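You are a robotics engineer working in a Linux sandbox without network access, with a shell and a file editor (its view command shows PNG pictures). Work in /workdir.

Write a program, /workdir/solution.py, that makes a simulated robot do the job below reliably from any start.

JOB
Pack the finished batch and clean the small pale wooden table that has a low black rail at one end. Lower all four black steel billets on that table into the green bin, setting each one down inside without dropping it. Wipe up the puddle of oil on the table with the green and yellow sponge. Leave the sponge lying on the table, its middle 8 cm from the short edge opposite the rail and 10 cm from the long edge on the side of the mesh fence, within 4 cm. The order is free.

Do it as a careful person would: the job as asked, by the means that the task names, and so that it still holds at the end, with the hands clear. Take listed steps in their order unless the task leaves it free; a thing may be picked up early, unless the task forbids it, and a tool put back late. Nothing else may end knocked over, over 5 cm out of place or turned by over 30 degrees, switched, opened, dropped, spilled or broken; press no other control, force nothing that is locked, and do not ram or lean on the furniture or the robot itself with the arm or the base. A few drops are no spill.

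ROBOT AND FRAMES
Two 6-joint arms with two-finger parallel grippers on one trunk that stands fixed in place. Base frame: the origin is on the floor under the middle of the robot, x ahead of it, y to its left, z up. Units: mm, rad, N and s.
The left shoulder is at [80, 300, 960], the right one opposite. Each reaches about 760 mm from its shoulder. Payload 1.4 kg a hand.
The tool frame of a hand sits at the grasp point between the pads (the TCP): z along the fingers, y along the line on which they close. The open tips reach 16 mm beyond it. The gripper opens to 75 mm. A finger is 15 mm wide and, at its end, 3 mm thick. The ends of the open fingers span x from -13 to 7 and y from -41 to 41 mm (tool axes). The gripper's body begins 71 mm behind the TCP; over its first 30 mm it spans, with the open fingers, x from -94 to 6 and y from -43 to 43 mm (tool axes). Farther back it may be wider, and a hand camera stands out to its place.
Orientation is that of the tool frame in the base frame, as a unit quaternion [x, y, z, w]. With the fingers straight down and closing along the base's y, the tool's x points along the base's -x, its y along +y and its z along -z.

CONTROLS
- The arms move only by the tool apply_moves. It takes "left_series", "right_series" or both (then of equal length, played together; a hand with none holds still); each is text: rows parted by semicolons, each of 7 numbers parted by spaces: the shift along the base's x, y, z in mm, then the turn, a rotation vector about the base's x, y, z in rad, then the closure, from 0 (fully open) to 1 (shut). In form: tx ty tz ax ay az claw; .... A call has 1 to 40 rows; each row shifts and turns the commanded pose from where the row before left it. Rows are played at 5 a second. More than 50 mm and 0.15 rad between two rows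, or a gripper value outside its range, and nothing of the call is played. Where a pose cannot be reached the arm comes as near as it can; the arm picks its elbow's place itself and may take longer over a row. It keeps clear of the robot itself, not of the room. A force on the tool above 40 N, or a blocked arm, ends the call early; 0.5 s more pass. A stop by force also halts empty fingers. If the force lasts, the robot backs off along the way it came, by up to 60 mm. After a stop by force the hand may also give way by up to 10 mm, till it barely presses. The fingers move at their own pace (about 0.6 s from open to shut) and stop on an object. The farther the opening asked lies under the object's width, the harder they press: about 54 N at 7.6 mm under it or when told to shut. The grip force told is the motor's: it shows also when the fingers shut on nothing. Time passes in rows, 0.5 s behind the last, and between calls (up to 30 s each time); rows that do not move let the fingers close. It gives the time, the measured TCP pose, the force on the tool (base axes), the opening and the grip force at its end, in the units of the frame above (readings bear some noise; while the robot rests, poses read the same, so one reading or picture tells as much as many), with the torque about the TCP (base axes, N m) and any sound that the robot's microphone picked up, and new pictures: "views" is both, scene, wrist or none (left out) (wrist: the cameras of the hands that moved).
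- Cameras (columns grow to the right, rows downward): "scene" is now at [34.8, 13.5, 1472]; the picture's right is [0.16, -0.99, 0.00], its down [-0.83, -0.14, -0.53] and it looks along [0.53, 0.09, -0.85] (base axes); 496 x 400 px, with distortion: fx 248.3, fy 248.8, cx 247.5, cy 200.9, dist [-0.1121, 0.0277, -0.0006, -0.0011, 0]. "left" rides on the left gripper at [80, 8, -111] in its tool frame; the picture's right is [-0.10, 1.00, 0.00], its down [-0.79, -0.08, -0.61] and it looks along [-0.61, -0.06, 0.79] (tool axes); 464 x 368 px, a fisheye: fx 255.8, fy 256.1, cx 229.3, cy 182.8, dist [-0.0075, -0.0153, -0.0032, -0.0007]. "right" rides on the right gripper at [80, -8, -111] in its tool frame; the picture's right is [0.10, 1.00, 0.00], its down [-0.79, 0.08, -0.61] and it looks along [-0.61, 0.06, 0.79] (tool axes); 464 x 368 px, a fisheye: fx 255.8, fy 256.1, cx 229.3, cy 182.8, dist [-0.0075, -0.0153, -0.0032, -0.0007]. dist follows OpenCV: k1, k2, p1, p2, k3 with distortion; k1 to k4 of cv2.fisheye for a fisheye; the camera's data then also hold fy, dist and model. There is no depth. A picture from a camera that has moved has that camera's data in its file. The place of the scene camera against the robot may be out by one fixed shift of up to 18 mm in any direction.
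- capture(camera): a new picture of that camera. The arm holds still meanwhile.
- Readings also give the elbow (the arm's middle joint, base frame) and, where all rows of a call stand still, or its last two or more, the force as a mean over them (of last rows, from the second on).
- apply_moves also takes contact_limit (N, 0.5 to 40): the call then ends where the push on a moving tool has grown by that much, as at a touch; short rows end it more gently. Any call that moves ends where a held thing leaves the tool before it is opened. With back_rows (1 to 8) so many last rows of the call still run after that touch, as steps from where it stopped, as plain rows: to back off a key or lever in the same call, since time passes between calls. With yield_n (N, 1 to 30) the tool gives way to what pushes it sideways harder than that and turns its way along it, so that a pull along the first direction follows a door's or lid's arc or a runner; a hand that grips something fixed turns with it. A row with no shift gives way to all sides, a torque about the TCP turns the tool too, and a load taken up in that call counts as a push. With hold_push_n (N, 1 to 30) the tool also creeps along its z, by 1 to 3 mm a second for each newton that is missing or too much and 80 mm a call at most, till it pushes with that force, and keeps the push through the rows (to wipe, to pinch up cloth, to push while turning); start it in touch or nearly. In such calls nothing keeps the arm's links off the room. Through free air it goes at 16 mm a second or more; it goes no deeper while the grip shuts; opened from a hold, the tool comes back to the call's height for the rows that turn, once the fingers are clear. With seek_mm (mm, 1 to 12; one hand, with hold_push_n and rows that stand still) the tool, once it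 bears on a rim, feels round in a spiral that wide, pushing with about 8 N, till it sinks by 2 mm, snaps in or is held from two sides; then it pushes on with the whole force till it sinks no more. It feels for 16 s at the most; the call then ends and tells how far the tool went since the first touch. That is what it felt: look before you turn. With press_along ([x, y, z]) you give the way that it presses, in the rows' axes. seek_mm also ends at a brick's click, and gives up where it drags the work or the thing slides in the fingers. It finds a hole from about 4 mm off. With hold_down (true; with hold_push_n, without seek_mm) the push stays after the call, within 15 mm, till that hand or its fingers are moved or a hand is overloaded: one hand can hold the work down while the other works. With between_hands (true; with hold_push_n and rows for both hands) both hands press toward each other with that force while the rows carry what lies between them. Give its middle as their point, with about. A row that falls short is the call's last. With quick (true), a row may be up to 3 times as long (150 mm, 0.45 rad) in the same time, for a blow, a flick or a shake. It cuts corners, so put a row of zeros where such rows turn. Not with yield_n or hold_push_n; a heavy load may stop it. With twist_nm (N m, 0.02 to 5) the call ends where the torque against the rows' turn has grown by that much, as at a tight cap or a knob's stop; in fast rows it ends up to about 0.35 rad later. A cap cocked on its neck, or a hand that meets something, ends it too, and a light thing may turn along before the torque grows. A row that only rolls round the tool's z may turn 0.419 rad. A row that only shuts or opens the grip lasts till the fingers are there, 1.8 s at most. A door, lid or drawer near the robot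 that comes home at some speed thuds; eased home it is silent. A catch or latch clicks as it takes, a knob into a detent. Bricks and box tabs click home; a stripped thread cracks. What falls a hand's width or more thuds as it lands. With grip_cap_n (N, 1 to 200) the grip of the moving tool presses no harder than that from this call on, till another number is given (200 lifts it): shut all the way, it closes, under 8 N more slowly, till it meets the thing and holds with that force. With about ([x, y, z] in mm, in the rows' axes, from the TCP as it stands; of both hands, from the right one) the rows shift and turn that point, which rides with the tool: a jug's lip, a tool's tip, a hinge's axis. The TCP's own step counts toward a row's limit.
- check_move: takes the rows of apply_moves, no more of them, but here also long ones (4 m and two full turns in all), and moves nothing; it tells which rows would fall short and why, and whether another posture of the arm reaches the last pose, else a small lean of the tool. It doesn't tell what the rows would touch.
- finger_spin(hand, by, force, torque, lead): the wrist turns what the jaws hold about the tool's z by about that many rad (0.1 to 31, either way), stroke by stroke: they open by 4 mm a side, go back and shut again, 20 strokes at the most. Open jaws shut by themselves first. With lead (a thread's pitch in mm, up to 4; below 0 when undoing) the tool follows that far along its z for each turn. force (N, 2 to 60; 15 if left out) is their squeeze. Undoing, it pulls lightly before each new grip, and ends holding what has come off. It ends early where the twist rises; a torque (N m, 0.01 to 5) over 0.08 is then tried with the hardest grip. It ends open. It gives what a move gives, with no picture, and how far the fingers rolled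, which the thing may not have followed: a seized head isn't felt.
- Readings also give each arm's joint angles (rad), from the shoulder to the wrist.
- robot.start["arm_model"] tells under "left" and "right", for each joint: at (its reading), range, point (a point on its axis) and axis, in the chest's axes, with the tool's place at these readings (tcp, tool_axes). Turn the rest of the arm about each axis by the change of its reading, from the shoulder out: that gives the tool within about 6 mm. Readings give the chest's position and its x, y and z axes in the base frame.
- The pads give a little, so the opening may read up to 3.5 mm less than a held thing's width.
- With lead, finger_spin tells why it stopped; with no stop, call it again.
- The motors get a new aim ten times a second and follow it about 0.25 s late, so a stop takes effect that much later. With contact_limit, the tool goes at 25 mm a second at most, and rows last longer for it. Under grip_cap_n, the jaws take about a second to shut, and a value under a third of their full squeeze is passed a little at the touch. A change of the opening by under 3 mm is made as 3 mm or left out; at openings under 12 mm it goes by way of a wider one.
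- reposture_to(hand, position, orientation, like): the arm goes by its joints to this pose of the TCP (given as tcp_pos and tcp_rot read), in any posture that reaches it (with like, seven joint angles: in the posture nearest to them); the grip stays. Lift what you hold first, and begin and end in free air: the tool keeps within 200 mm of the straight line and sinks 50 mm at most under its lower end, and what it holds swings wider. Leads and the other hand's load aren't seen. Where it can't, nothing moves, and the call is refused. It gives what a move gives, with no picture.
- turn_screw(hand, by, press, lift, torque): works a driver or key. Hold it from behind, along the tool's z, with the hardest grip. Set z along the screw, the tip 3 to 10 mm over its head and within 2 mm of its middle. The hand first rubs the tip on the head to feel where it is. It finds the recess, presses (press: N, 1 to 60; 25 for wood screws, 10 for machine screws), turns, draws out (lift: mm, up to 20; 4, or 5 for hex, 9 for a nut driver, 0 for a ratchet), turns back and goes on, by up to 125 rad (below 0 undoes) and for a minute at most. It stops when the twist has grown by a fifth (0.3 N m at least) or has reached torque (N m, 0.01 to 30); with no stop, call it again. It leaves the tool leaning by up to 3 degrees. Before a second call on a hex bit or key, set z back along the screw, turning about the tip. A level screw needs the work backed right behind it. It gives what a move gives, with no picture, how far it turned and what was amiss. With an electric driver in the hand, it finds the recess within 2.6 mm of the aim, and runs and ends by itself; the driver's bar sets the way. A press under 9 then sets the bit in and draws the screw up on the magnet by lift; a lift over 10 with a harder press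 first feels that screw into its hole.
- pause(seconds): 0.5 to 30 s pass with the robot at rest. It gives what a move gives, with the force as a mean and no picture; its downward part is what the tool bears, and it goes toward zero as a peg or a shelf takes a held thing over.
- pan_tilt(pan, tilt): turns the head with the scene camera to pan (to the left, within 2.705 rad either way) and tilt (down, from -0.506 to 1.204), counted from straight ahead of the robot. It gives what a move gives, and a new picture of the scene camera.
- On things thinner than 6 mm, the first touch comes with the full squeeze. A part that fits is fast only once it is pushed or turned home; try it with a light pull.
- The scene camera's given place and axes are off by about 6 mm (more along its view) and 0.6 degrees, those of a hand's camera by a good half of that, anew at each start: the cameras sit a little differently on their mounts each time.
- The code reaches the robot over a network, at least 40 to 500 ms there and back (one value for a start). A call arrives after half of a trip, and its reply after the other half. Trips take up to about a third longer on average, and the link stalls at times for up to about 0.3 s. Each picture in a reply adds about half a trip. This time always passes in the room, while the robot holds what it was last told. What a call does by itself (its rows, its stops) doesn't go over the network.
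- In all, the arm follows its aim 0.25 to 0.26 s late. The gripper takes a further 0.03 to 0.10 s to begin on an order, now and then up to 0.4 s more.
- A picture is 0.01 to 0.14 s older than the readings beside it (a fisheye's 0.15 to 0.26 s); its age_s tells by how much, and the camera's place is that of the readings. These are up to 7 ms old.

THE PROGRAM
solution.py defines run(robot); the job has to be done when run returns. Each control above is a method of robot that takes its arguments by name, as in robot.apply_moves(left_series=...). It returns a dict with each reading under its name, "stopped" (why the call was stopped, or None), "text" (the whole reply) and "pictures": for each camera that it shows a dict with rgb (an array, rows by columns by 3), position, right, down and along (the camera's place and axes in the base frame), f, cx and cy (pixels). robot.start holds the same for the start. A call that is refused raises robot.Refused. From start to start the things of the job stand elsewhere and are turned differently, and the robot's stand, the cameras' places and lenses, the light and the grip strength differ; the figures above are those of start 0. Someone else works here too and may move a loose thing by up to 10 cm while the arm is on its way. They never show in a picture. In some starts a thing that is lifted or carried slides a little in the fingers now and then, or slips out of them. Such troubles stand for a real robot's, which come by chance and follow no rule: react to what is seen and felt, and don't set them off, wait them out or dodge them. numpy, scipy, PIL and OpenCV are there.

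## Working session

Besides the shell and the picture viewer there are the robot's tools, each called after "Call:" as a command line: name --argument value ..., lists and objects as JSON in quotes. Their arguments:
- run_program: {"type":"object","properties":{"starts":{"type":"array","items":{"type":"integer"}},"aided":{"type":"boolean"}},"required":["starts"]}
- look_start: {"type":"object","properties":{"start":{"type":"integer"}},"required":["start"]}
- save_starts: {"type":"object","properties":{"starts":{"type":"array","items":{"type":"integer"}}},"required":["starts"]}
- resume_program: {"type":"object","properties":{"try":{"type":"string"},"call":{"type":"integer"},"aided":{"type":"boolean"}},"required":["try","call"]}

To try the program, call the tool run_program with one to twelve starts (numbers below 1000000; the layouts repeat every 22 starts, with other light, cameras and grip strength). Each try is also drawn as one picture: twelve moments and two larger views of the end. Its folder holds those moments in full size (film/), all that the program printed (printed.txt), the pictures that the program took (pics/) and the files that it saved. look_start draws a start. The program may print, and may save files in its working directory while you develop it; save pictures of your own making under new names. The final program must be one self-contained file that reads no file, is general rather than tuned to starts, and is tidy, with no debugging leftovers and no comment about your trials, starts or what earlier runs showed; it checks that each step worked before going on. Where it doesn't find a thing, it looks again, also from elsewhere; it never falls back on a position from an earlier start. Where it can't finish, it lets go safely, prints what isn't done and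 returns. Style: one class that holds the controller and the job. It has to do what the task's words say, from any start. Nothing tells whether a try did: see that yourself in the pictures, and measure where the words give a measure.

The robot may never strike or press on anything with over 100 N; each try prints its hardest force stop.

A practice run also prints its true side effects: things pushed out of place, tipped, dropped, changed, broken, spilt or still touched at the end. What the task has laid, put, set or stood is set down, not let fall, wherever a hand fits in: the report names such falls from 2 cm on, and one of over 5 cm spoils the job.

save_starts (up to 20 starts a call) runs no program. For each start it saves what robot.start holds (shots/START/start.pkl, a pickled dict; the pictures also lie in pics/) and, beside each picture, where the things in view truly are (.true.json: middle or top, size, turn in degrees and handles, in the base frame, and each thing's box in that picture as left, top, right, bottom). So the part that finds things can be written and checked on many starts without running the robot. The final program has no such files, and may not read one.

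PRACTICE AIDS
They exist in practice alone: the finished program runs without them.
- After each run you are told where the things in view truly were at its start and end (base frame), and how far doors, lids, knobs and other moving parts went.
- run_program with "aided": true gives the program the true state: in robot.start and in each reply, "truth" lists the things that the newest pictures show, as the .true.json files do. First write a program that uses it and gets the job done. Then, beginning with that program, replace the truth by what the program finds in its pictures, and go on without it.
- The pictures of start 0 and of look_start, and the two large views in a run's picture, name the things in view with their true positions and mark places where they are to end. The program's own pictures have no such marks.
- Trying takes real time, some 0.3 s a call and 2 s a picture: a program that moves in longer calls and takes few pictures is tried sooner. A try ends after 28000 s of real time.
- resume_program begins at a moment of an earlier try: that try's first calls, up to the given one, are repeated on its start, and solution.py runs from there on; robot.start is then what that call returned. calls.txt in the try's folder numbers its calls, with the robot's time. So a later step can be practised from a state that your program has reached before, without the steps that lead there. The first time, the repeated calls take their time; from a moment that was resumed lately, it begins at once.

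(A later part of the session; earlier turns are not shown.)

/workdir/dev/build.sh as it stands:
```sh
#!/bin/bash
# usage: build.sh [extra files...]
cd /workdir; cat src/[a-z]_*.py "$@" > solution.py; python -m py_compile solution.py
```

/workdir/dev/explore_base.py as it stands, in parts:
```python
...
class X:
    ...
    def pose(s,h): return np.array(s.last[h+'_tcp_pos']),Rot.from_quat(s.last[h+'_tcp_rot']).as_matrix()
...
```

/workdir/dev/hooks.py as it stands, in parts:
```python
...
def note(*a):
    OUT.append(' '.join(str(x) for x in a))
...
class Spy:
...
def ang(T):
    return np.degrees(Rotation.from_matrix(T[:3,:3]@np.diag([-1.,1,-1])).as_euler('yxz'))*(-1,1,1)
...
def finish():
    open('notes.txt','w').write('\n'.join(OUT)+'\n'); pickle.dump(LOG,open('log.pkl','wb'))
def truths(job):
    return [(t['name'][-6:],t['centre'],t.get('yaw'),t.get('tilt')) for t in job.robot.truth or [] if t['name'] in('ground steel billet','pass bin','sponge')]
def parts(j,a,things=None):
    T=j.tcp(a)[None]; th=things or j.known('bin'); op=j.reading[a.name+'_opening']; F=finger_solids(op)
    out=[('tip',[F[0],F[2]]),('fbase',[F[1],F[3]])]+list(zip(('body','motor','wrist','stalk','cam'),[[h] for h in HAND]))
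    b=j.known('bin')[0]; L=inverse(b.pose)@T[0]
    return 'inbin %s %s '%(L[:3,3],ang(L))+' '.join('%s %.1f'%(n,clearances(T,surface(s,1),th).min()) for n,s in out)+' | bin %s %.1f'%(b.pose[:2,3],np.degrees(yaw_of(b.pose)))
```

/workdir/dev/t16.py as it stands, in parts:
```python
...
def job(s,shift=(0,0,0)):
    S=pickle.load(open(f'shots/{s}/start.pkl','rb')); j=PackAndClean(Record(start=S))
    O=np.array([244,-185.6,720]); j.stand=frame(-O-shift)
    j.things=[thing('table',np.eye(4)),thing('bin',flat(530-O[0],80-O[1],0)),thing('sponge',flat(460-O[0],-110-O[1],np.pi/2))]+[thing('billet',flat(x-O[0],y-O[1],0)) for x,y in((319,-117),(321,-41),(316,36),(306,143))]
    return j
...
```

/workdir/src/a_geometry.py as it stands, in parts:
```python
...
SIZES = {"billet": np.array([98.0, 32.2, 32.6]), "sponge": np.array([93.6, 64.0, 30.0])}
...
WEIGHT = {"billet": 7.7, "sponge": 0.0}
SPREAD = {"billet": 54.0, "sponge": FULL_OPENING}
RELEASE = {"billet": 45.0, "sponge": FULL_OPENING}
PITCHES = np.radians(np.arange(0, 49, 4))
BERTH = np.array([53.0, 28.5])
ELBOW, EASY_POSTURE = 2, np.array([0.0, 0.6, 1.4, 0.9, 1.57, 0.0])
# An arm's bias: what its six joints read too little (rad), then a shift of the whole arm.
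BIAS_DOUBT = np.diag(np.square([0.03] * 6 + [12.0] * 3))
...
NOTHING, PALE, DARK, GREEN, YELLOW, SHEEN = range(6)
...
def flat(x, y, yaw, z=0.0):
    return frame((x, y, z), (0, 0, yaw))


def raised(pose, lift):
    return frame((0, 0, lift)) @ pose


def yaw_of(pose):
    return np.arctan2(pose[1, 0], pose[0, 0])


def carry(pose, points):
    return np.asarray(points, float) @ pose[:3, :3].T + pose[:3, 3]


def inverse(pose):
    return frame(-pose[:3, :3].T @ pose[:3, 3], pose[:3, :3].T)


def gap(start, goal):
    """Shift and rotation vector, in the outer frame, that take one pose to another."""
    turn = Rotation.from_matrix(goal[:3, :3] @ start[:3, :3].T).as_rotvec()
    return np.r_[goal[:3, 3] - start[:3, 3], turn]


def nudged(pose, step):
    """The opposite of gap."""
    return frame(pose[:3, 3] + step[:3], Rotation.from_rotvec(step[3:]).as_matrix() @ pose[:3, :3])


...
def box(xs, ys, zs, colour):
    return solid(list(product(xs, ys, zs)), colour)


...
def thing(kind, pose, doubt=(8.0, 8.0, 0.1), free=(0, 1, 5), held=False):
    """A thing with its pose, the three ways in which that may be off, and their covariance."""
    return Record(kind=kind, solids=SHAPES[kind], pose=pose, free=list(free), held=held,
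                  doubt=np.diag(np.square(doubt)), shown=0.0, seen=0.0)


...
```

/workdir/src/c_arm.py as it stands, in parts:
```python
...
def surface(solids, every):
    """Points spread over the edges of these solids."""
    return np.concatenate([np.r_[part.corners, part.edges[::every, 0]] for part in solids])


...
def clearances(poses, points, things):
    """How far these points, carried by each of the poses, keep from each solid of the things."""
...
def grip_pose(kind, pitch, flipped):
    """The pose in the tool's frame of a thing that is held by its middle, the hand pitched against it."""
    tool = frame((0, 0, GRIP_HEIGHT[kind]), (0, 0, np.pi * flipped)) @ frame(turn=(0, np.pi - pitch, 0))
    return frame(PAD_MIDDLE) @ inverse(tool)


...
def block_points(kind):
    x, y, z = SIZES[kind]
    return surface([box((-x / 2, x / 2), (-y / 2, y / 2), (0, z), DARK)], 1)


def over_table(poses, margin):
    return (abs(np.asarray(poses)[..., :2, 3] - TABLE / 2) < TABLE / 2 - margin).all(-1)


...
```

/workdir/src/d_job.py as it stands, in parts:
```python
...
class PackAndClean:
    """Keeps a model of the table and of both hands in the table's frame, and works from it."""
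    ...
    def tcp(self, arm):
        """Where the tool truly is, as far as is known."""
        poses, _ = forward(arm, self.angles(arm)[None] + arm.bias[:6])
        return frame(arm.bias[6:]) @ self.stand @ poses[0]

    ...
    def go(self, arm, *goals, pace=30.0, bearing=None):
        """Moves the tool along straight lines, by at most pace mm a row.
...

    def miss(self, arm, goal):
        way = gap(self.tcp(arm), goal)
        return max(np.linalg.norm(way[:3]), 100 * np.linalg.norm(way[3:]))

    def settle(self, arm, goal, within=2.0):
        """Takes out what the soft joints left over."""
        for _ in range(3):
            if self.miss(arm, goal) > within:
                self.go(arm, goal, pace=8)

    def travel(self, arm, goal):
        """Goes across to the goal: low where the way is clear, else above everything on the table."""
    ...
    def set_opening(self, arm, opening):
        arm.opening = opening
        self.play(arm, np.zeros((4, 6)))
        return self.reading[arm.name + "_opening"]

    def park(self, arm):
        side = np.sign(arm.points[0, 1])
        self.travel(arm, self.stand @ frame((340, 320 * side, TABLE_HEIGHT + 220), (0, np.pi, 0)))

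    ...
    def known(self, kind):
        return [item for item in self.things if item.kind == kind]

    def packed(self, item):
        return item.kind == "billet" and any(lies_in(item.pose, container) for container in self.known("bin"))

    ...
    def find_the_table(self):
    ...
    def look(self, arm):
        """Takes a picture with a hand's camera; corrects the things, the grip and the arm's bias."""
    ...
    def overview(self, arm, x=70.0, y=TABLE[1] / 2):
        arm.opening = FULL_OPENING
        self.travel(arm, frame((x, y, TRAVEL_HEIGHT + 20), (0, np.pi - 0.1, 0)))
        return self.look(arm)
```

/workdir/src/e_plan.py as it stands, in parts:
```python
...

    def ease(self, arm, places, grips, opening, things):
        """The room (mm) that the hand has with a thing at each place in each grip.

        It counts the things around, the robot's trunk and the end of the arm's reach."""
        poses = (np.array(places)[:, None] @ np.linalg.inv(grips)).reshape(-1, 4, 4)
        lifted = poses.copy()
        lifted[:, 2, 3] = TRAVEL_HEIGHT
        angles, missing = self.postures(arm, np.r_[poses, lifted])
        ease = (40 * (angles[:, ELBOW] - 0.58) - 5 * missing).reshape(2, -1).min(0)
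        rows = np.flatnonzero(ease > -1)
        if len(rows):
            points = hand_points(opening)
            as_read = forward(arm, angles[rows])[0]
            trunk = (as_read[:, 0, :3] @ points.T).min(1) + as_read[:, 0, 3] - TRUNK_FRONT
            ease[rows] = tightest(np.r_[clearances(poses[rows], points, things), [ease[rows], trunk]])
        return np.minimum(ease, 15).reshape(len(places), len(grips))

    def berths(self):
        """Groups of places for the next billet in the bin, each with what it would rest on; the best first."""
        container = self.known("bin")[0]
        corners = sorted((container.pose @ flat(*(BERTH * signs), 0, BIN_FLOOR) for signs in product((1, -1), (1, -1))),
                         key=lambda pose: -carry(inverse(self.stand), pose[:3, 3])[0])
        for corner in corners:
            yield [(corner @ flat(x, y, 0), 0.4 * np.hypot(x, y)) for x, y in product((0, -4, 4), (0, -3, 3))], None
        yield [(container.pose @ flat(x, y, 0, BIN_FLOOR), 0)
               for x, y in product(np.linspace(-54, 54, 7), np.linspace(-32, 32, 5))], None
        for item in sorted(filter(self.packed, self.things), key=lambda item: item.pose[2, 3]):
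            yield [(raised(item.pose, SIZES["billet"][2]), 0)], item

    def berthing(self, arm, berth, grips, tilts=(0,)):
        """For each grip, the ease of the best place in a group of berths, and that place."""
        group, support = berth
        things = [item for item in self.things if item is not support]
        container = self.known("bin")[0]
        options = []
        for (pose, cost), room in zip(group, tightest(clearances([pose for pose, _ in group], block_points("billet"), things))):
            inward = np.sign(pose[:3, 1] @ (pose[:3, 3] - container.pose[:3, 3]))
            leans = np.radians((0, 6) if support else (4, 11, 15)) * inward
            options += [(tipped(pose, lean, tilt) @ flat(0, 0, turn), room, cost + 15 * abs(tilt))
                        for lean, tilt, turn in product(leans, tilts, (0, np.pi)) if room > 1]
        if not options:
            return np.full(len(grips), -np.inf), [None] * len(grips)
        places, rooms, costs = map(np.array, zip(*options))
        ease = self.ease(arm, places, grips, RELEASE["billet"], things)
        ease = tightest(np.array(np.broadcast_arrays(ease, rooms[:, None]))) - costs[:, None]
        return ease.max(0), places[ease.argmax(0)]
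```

```bash
cd /workdir && python - <<'E'
p='src/e_plan.py'; s=open(p).read()
a=s.index('        for item in sorted(filter(self.packed'); b=s.index('    def berthing(')
s=s[:a]+'''        for pair in combinations(filter(self.packed, self.things), 2):
            x, y, z = carry(inverse(pair[0].pose), pair[1].pose[:3, 3])
            if abs(x) < 25 and abs(y) < 65 and abs(z) < 10:
                yield [(pair[0].pose @ flat(x / 2, y / 2, 0, SIZES["billet"][2]), 0)], pair

'''+s[b:]
s=s.replace("product((0, -4, 4), (0, -3, 3))], None","product((0, -4, 4), (0, -3, 3))], ()").replace("np.linspace(-32, 32, 5))], None","np.linspace(-32, 32, 5))], ()")
s=s.replace("        things = [item for item in self.things if item is not support]\n","        things = self.besides(*support)\n")
s=s.replace("leans = np.radians((0, 6) if support else (4, 11, 15)) * inward","leans = np.radians((0,) if support else (0, 8, 12, 16)) * inward")
s=s.replace('''    def ease(self''','''    def besides(self, *items):
        return [other for other in self.things if not any(other is item for item in items)]

    def ease(self''')
s+='''
    def free_places(self, item):
        """Places on the table round a thing where it could be put instead, with a cost for the way."""
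        yaws = yaw_of(item.pose), yaw_of(self.known("bin")[0].pose)
        places = np.array([flat(*(item.pose[:2, 3] + shift), yaw)
                           for shift in product((-70, -35, 0, 35, 70), repeat=2) for yaw in yaws])
        room = clearances(places, block_points(item.kind), self.besides(item)).min(0)
        places = places[(room > 10) & over_table(places, 35)]
        return places, 0.02 * np.linalg.norm(places[:, :2, 3] - item.pose[:2, 3], axis=1)

    def plan_billet(self, billets):
        """Arm, billet and grip for the next move, and a place on the table to grip it anew if need be."""
        grips = np.array([grip_pose("billet", pitch, flipped) for flipped in (0, 1) for pitch in PITCHES])
        picking = np.array([[self.ease(arm, [item.pose], grips, SPREAD["billet"], self.besides(item))[0]
                             for arm in self.arms] for item in billets])
        for berth in self.berths():
            placing = np.array([np.tile(self.berthing(arm, berth, grips[:len(PITCHES)])[0], 2) for arm in self.arms])
            if placing.max() < ENOUGH_ROOM:
                continue
            direct = np.minimum(picking - PICK_RESERVE, placing) + 0.01 * picking
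            number, hand, grip = np.unravel_index(direct.argmax(), direct.shape)
            if direct.max() > max(ENOUGH_ROOM, placing.max() - 1):
                return self.arms[hand], billets[number], grips[grip], None
            for number in np.argsort(-direct.max((1, 2))):
                item = billets[number]
                places, costs = self.free_places(item)
                if not len(places):
                    continue
                there = np.stack([self.ease(arm, places, grips, SPREAD["billet"], self.besides(item))
                                  for arm in self.arms], 1)
                first = np.minimum(there, picking[number])
                then = np.minimum(there - PICK_RESERVE, placing) + 0.01 * there
                staged = np.minimum(first.max((1, 2)) - PICK_RESERVE, then.max((1, 2)))
                best = (staged + 0.2 * there[:, placing > placing.max() - 0.5].max(1) - costs).argmax()
                if staged[best] > max(ENOUGH_ROOM, direct.max() + 0.5):
                    hand, grip = np.unravel_index(first[best].argmax(), first[best].shape)
                    return self.arms[hand], item, grips[grip], places[best]
            if direct.max() > ENOUGH_ROOM:
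                number, hand, grip = np.unravel_index(direct.argmax(), direct.shape)
                return self.arms[hand], billets[number], grips[grip], None
        raise RuntimeError("no billet can be brought to a free place in the bin")
'''
open(p,'w').write(s)
p='src/a_geometry.py'; s=open(p).read()
s=s.replace('''BERTH = np.array([53.0, 28.5])
''','''BERTH = np.array([53.0, 28.5])
ENOUGH_ROOM, PICK_RESERVE = 0.5, 2.0
''')
open(p,'w').write(s)
E
cat > src/f_work.py <<'E'

    # ------------------------------------------------------------ handling things

    def holding(self, arm):
        return self.reading[arm.name + "_opening"] > 12 and arm.opening == 0

    def pick(self, arm, item, grip):
        """Takes a thing in this grip and lifts it clear of the table."""
        planned = item.pose
        arm.opening = SPREAD[item.kind]
        for lift in (100, 35, 0):
            goal = raised(item.pose @ inverse(grip), lift)
            self.travel(arm, goal) if lift == 100 else self.go(arm, goal, pace=12)
            self.look(arm)
            if len(self.besides(item)) == len(self.things) or apart(item.pose, planned) > 12:
                raise RuntimeError(f"the {item.kind} is no longer where it was")
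        self.settle(arm, item.pose @ inverse(grip))
        if abs(self.set_opening(arm, 0) - SIZES[item.kind][1]) > 4:
            raise RuntimeError(f"the {item.kind} was not gripped")
        self.things = self.besides(item)
        lying = gap(grip, inverse(self.tcp(arm)) @ item.pose)
        arm.load, arm.grip = item, nudged(grip, lying * (1, 0, 1, 0, 1, 0))
        self.go(arm, raised(self.tcp(arm), 45), pace=10, bearing=WEIGHT[item.kind])
        self.look(arm)

    def set_down(self, arm, ground, place, lifts):
        """Lowers what the hand holds to a place in the frame of a thing, and lets go once it rests there."""
        def goal(lift):
            return raised(ground.pose @ place @ inverse(arm.grip), lift)

        planned = ground.pose
        self.travel(arm, goal(lifts[0]))
        for lift, lower in zip(lifts, lifts[1:]):
            self.look(arm)
            if apart(ground.pose, planned) > 12:
                raise RuntimeError(f"the {ground.kind} is no longer where it was")
            self.settle(arm, goal(lift), within=3.0)
            self.go(arm, goal(lower), pace=10)
            if gap(goal(lower), self.tcp(arm))[2] > 10:
                raise RuntimeError(f"the {arm.load.kind} met something on its way down")
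        self.go(arm, goal(0), pace=5, bearing=-1.0)
        if abs(gap(goal(0), self.tcp(arm))[2]) > 8:
            raise RuntimeError(f"the {arm.load.kind} does not rest where it should")
        self.let_go(arm, (ground.pose @ place)[2, 3])

    def let_go(self, arm, height):
        item, arm.load = arm.load, None
        middle = carry(item.pose, (0, 0, SIZES[item.kind][2] / 2))
        self.set_opening(arm, RELEASE[item.kind])
        self.things.append(thing(item.kind, flat(*middle[:2], yaw_of(item.pose), height - 1.5), (3, 3, 0.05)))
        self.go(arm, raised(self.tcp(arm), 45), pace=10, bearing=0.0)
        self.look(arm)

    def stow(self, arm):
        """Sets the held billet down in the bin."""
        container = self.known("bin")[0]
        for berth in self.berths():
            (ease,), (place,) = self.berthing(arm, berth, arm.grip[None], np.radians((0, -5, 5)))
            if ease > ENOUGH_ROOM:
                self.set_down(arm, container, inverse(container.pose) @ place, (150, 80, 40, 6))
                return
        raise RuntimeError("the billet fits nowhere in this grip")

    def pack_one(self, billets):
        arm, item, grip, stage = self.plan_billet(billets)
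        self.pick(arm, item, grip)
        if stage is None:
            self.stow(arm)
        else:
            self.set_down(arm, self.things[0], stage, (45, 6))
E
python - <<'E'
p='/workdir/src/a_geometry.py'; s=open(p).read()
s=s.replace('''def nudged(''','''def apart(start, goal):
    """How far two poses are apart in mm, a turn counting as at 80 mm from its axis."""
    way = gap(start, goal)
    return max(np.linalg.norm(way[:3]), 80 * np.linalg.norm(way[3:]))


def nudged(''')
open(p,'w').write(s)
p='/workdir/src/d_job.py'; s=open(p).read()
a=s.index('    def miss('); b=s.index('    def settle(')
s=s[:a]+s[b:]
s=s.replace("if self.miss(arm, goal) > within:","if apart(self.tcp(arm), goal) > within:")
open(p,'w').write(s)
E
cat >> dev/hooks.py <<'E'
def brief(j):
    return ' '.join('%s(%d,%d,%d|%s,%s)'%(n[-3:],c[0]-O_(j)[0],c[1]-O_(j)[1],c[2]-720,None if y is None else round(y-90),t) for n,c,y,t in truths(j))
def O_(j): return (294,-235.6) if any(t['name']=='billet table' and t['top'][0]>480 for t in j.robot.start.get('truth') or []) else (244,-185.6)
def _wrap(name,before=None,after=None):
    f=getattr(PackAndClean,name,None)
    if not f: return
    def g(self,*a,**k):
        if before: before(self,*a,**k)
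        t0=_time.process_time()
        try: r=f(self,*a,**k)
        except Exception as e:
            note('  !! %s raised: %r'%(name,e)); raise
        if after: after(self,r,_time.process_time()-t0,*a,**k)
        return r
    setattr(PackAndClean,name,g)
_wrap('plan_billet',after=lambda s,r,t,*a: note('PLAN',r[0].name,r[1].pose[:2,3],ang(r[1].pose@inverse(r[2])),'stage',None if r[3] is None else (r[3][:2,3],round(np.degrees(yaw_of(r[3])))),'%.1fs'%t))
_wrap('set_down',before=lambda s,arm,g,p,*a: note('SET',g.kind,p[:3,3],np.degrees(Rotation.from_matrix(p[:3,:3]).as_euler('xyz'))))
_wrap('let_go',before=lambda s,arm,*a: note('LETGO',parts(s,arm)),after=lambda s,*a: note('  truth',brief(s),'\n  model',' '.join('%s(%d,%d,%d|%d)'%(t.kind[:3],*t.pose[:3,3],np.degrees(yaw_of(t.pose))) for t in s.things[1:])))
_wrap('pick'); _wrap('stow')
E
cat > dev/e6.py <<'E'
def run(robot):
    j=PackAndClean(Spy(robot))
    try:
        for a in j.arms: j.park(a)
        j.find_the_table()
        a=j.arms[0]
        j.overview(a); j.overview(a,60,240)
        _pb=j.plan_billet
        j.arms=[a]
        for k in range(8):
            loose=[b for b in j.known('billet') if not j.packed(b)]
            if not loose: break
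            j.pack_one(loose)
        j.park(a); j.robot.capture(camera='scene'); note(brief(j))
    except RuntimeError as e: print('ERR',e)
    finally: finish()
E
dev/build.sh dev/hooks.py dev/e6.py; cat > dev/t17.py <<'E'
exec(open('/workdir/dev/t16.py').read().split("if __name__")[0])
for shift in ((0,0,0),(50,-50,0)):
    j=job(0,shift)
    for k in range(8):
        loose=[b for b in j.known('billet') if not j.packed(b)]
        if not loose: break
        t0=time.time()
        try: arm,item,grip,stage=j.plan_billet(loose)
        except RuntimeError as e: print(e); break
        T=item.pose@inverse(grip)
        print(arm.name,item.pose[:2,3],round(np.degrees(np.arccos(-T[2,2]))),None if stage is None else stage[:2,3],'%.1fs'%(time.time()-t0))
        j.things=j.besides(item)
        if stage is None:
            for berth in j.berths():
                (e,),(p,)=j.berthing(arm,berth,grip[None],np.radians((0,-5,5)))
                if e>ENOUGH_ROOM: break
            L=inverse(j.known('bin')[0].pose)@p; print('   ',round(e,1),L[:3,3],np.degrees(Rotation.from_matrix(L[:3,:3]).as_euler('xyz')))
            c=carry(p,(0,0,16.3)); stage=flat(c[0],c[1],yaw_of(p),5 if p[2,3]<20 else 37.6)
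        j.things.append(thing('billet',stage))
E
python dev/t17.py
```

```text
right [75.  68.6] 0 [110.   68.6] 0.9s
left [110.   68.6] 32 None 0.6s
    4.0 [53.  31.9  6.8] [12.  0.  0.]
left [ 77.  144.6] 16 [112.  109.6] 0.6s
left [112.  109.6] 32 None 0.3s
    1.5 [53.  31.9  6.8] [12.  0.  0.]
left [ 72.  221.6] 12 None 2.3s
    5.2 [-53.   31.9   6.8] [12.  0.  0.]
left [ 62.  328.6] 12 None 1.0s
    1.6 [-53.   31.9   6.8] [12.  0.  0.]
left [ 77.  144.6] 24 None 1.6s
    0.9 [-53.   27.8   6. ] [8. 0. 0.]
left [ 72.  221.6] 20 None 1.7s
    2.0 [-53.  -31.9   6.8] [-12.   0.   0.]
left [ 62.  328.6] 20 None 1.3s
    0.8 [-53.  -31.9   6.8] [-12.   0.   0.]
left [75.  68.6] 40 None 1.5s
    1.5 [ 54.  -20.5   7.6] [-16.   0.   0.]
```

```bash
cd /workdir && python - <<'E'
p='src/c_arm.py'; s=open(p).read()
s=s.replace('''    x, y, z = SIZES[kind]
    return surface([box((-x / 2, x / 2), (-y / 2, y / 2), (0, z), DARK)], 1)
''','''    """Points round and along the lower half of a thing."""
    x, y, z = SIZES[kind] / 2
    return surface([box((-x, x), span, (0, z), DARK) for span in ((-y, 0), (0, y))], 1)
''')
open(p,'w').write(s)
p='src/e_plan.py'; s=open(p).read()
s=s.replace('''                    hand, grip = np.unravel_index(first[best].argmax(), first[best].shape)
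''','''                    liking = np.minimum(first[best], 7) + 0.01 * first[best] + (then[best].max(1) == then[best].max())[:, None]
                    hand, grip = np.unravel_index(liking.argmax(), liking.shape)
''')
open(p,'w').write(s)
E
python dev/t17.py; dev/build.sh dev/hooks.py dev/e6.py
```

```text
right [75.  68.6] 0 [110.   68.6] 1.0s
left [110.   68.6] 32 None 0.6s
    4.0 [53.  31.9  6.8] [12.  0.  0.]
left [ 77.  144.6] 16 [112.  109.6] 0.9s
left [112.  109.6] 28 None 0.6s
    3.8 [ 53.  -31.9   6.8] [-12.   0.   0.]
left [ 72.  221.6] 12 None 0.6s
    5.1 [-53.   31.9   6.8] [12.  0.  0.]
left [ 62.  328.6] 8 None 0.7s
    5.2 [-53.  -31.9   6.8] [-12.   0.   0.]
left [ 77.  144.6] 24 None 1.6s
    0.9 [-53.   27.8   6. ] [8. 0. 0.]
left [ 72.  221.6] 20 None 1.9s
    2.0 [-53.  -31.9   6.8] [-12.   0.   0.]
left [ 62.  328.6] 40 None 1.6s
    1.5 [ 54.  -20.5   7.6] [-16.   0.   0.]
left [75.  68.6] 48 [ 75.  138.6] 0.9s
left [ 75.  138.6] 28 None 0.6s
    5.3 [-53.   -1.5  37. ] [0. 0. 0.]
```

Call:
run_program --starts '[0]' --aided true

```text
start 0: the program ran to its end; ended at 245 s after 117 calls; force stops 0; side effects: sponge was laid on the spill, not wiped over it; picture: runs/011_start0/film.png
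truly, at the start (base frame, mm): ground steel billet middle [319.0, -117.0, 736.0], turned 90.0 degrees; pass bin middle [530.0, 80.0, 782.0], turned 90.0 degrees; ground steel billet middle [321.0, -41.0, 736.0], turned 90.0 degrees; ground steel billet middle [316.0, 36.0, 736.0], turned 90.0 degrees; ground steel billet middle [306.0, 143.0, 736.0], turned 90.0 degrees; sponge middle [460.0, -110.0, 736.0]; billet table top [455.0, -12.0, 720.0], turned 90.0 degrees; short T-handle hex key middle [631.0, -458.0, 902.0], turned 125.0 degrees; bent T-handle hex key middle [687.0, -460.0, 872.0], turned 110.0 degrees; crumpled white rag middle [608.0, -525.0, 1040.0], its own corners [[645.0, -573.0, 1012.0], [654.0, -511.0, 1016.0], [584.0, -498.0, 1012.0], [573.0, -541.0, 1018.0]], 43% lying open; spare clamp jaw middle [581.0, -472.0, 1141.0], turned 88.0 degrees; long T-handle hex key middle [759.0, -453.0, 827.0], turned 102.0 degrees; spare clamp jaw middle [611.0, -515.0, 1156.0], turned 98.0 degrees
truly, at the end (base frame, mm): ground steel billet middle [579.0, 47.0, 740.0], turned 90.0 degrees; pass bin middle [529.0, 80.0, 782.0], turned 90.0 degrees; ground steel billet middle [572.0, 114.0, 740.0], turned 90.0 degrees; ground steel billet middle [316.0, 36.0, 736.0], turned 90.0 degrees; ground steel billet middle [471.0, 48.0, 740.0], turned 90.0 degrees; sponge middle [460.0, -110.0, 736.0]; billet table top [455.0, -12.0, 720.0], turned 90.0 degrees; short T-handle hex key middle [631.0, -458.0, 902.0], turned 125.0 degrees; spare clamp jaw middle [581.0, -472.0, 1141.0], turned 88.0 degrees; crumpled white rag middle [608.0, -525.0, 1040.0], its own corners [[645.0, -573.0, 1012.0], [654.0, -511.0, 1016.0], [584.0, -498.0, 1012.0], [573.0, -541.0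, 1018.0]], 43% lying open; bent T-handle hex key middle [687.0, -460.0, 872.0], turned 110.0 degrees; flared steel billet middle [815.0, -130.0, 738.0], turned -173.0 degrees; spare clamp jaw middle [611.0, -515.0, 1156.0], turned 98.0 degrees; spare clamp jaw middle [592.0, -560.0, 1152.0], turned 125.0 degrees
ERR no billet can be brought to a free place in the bin
```

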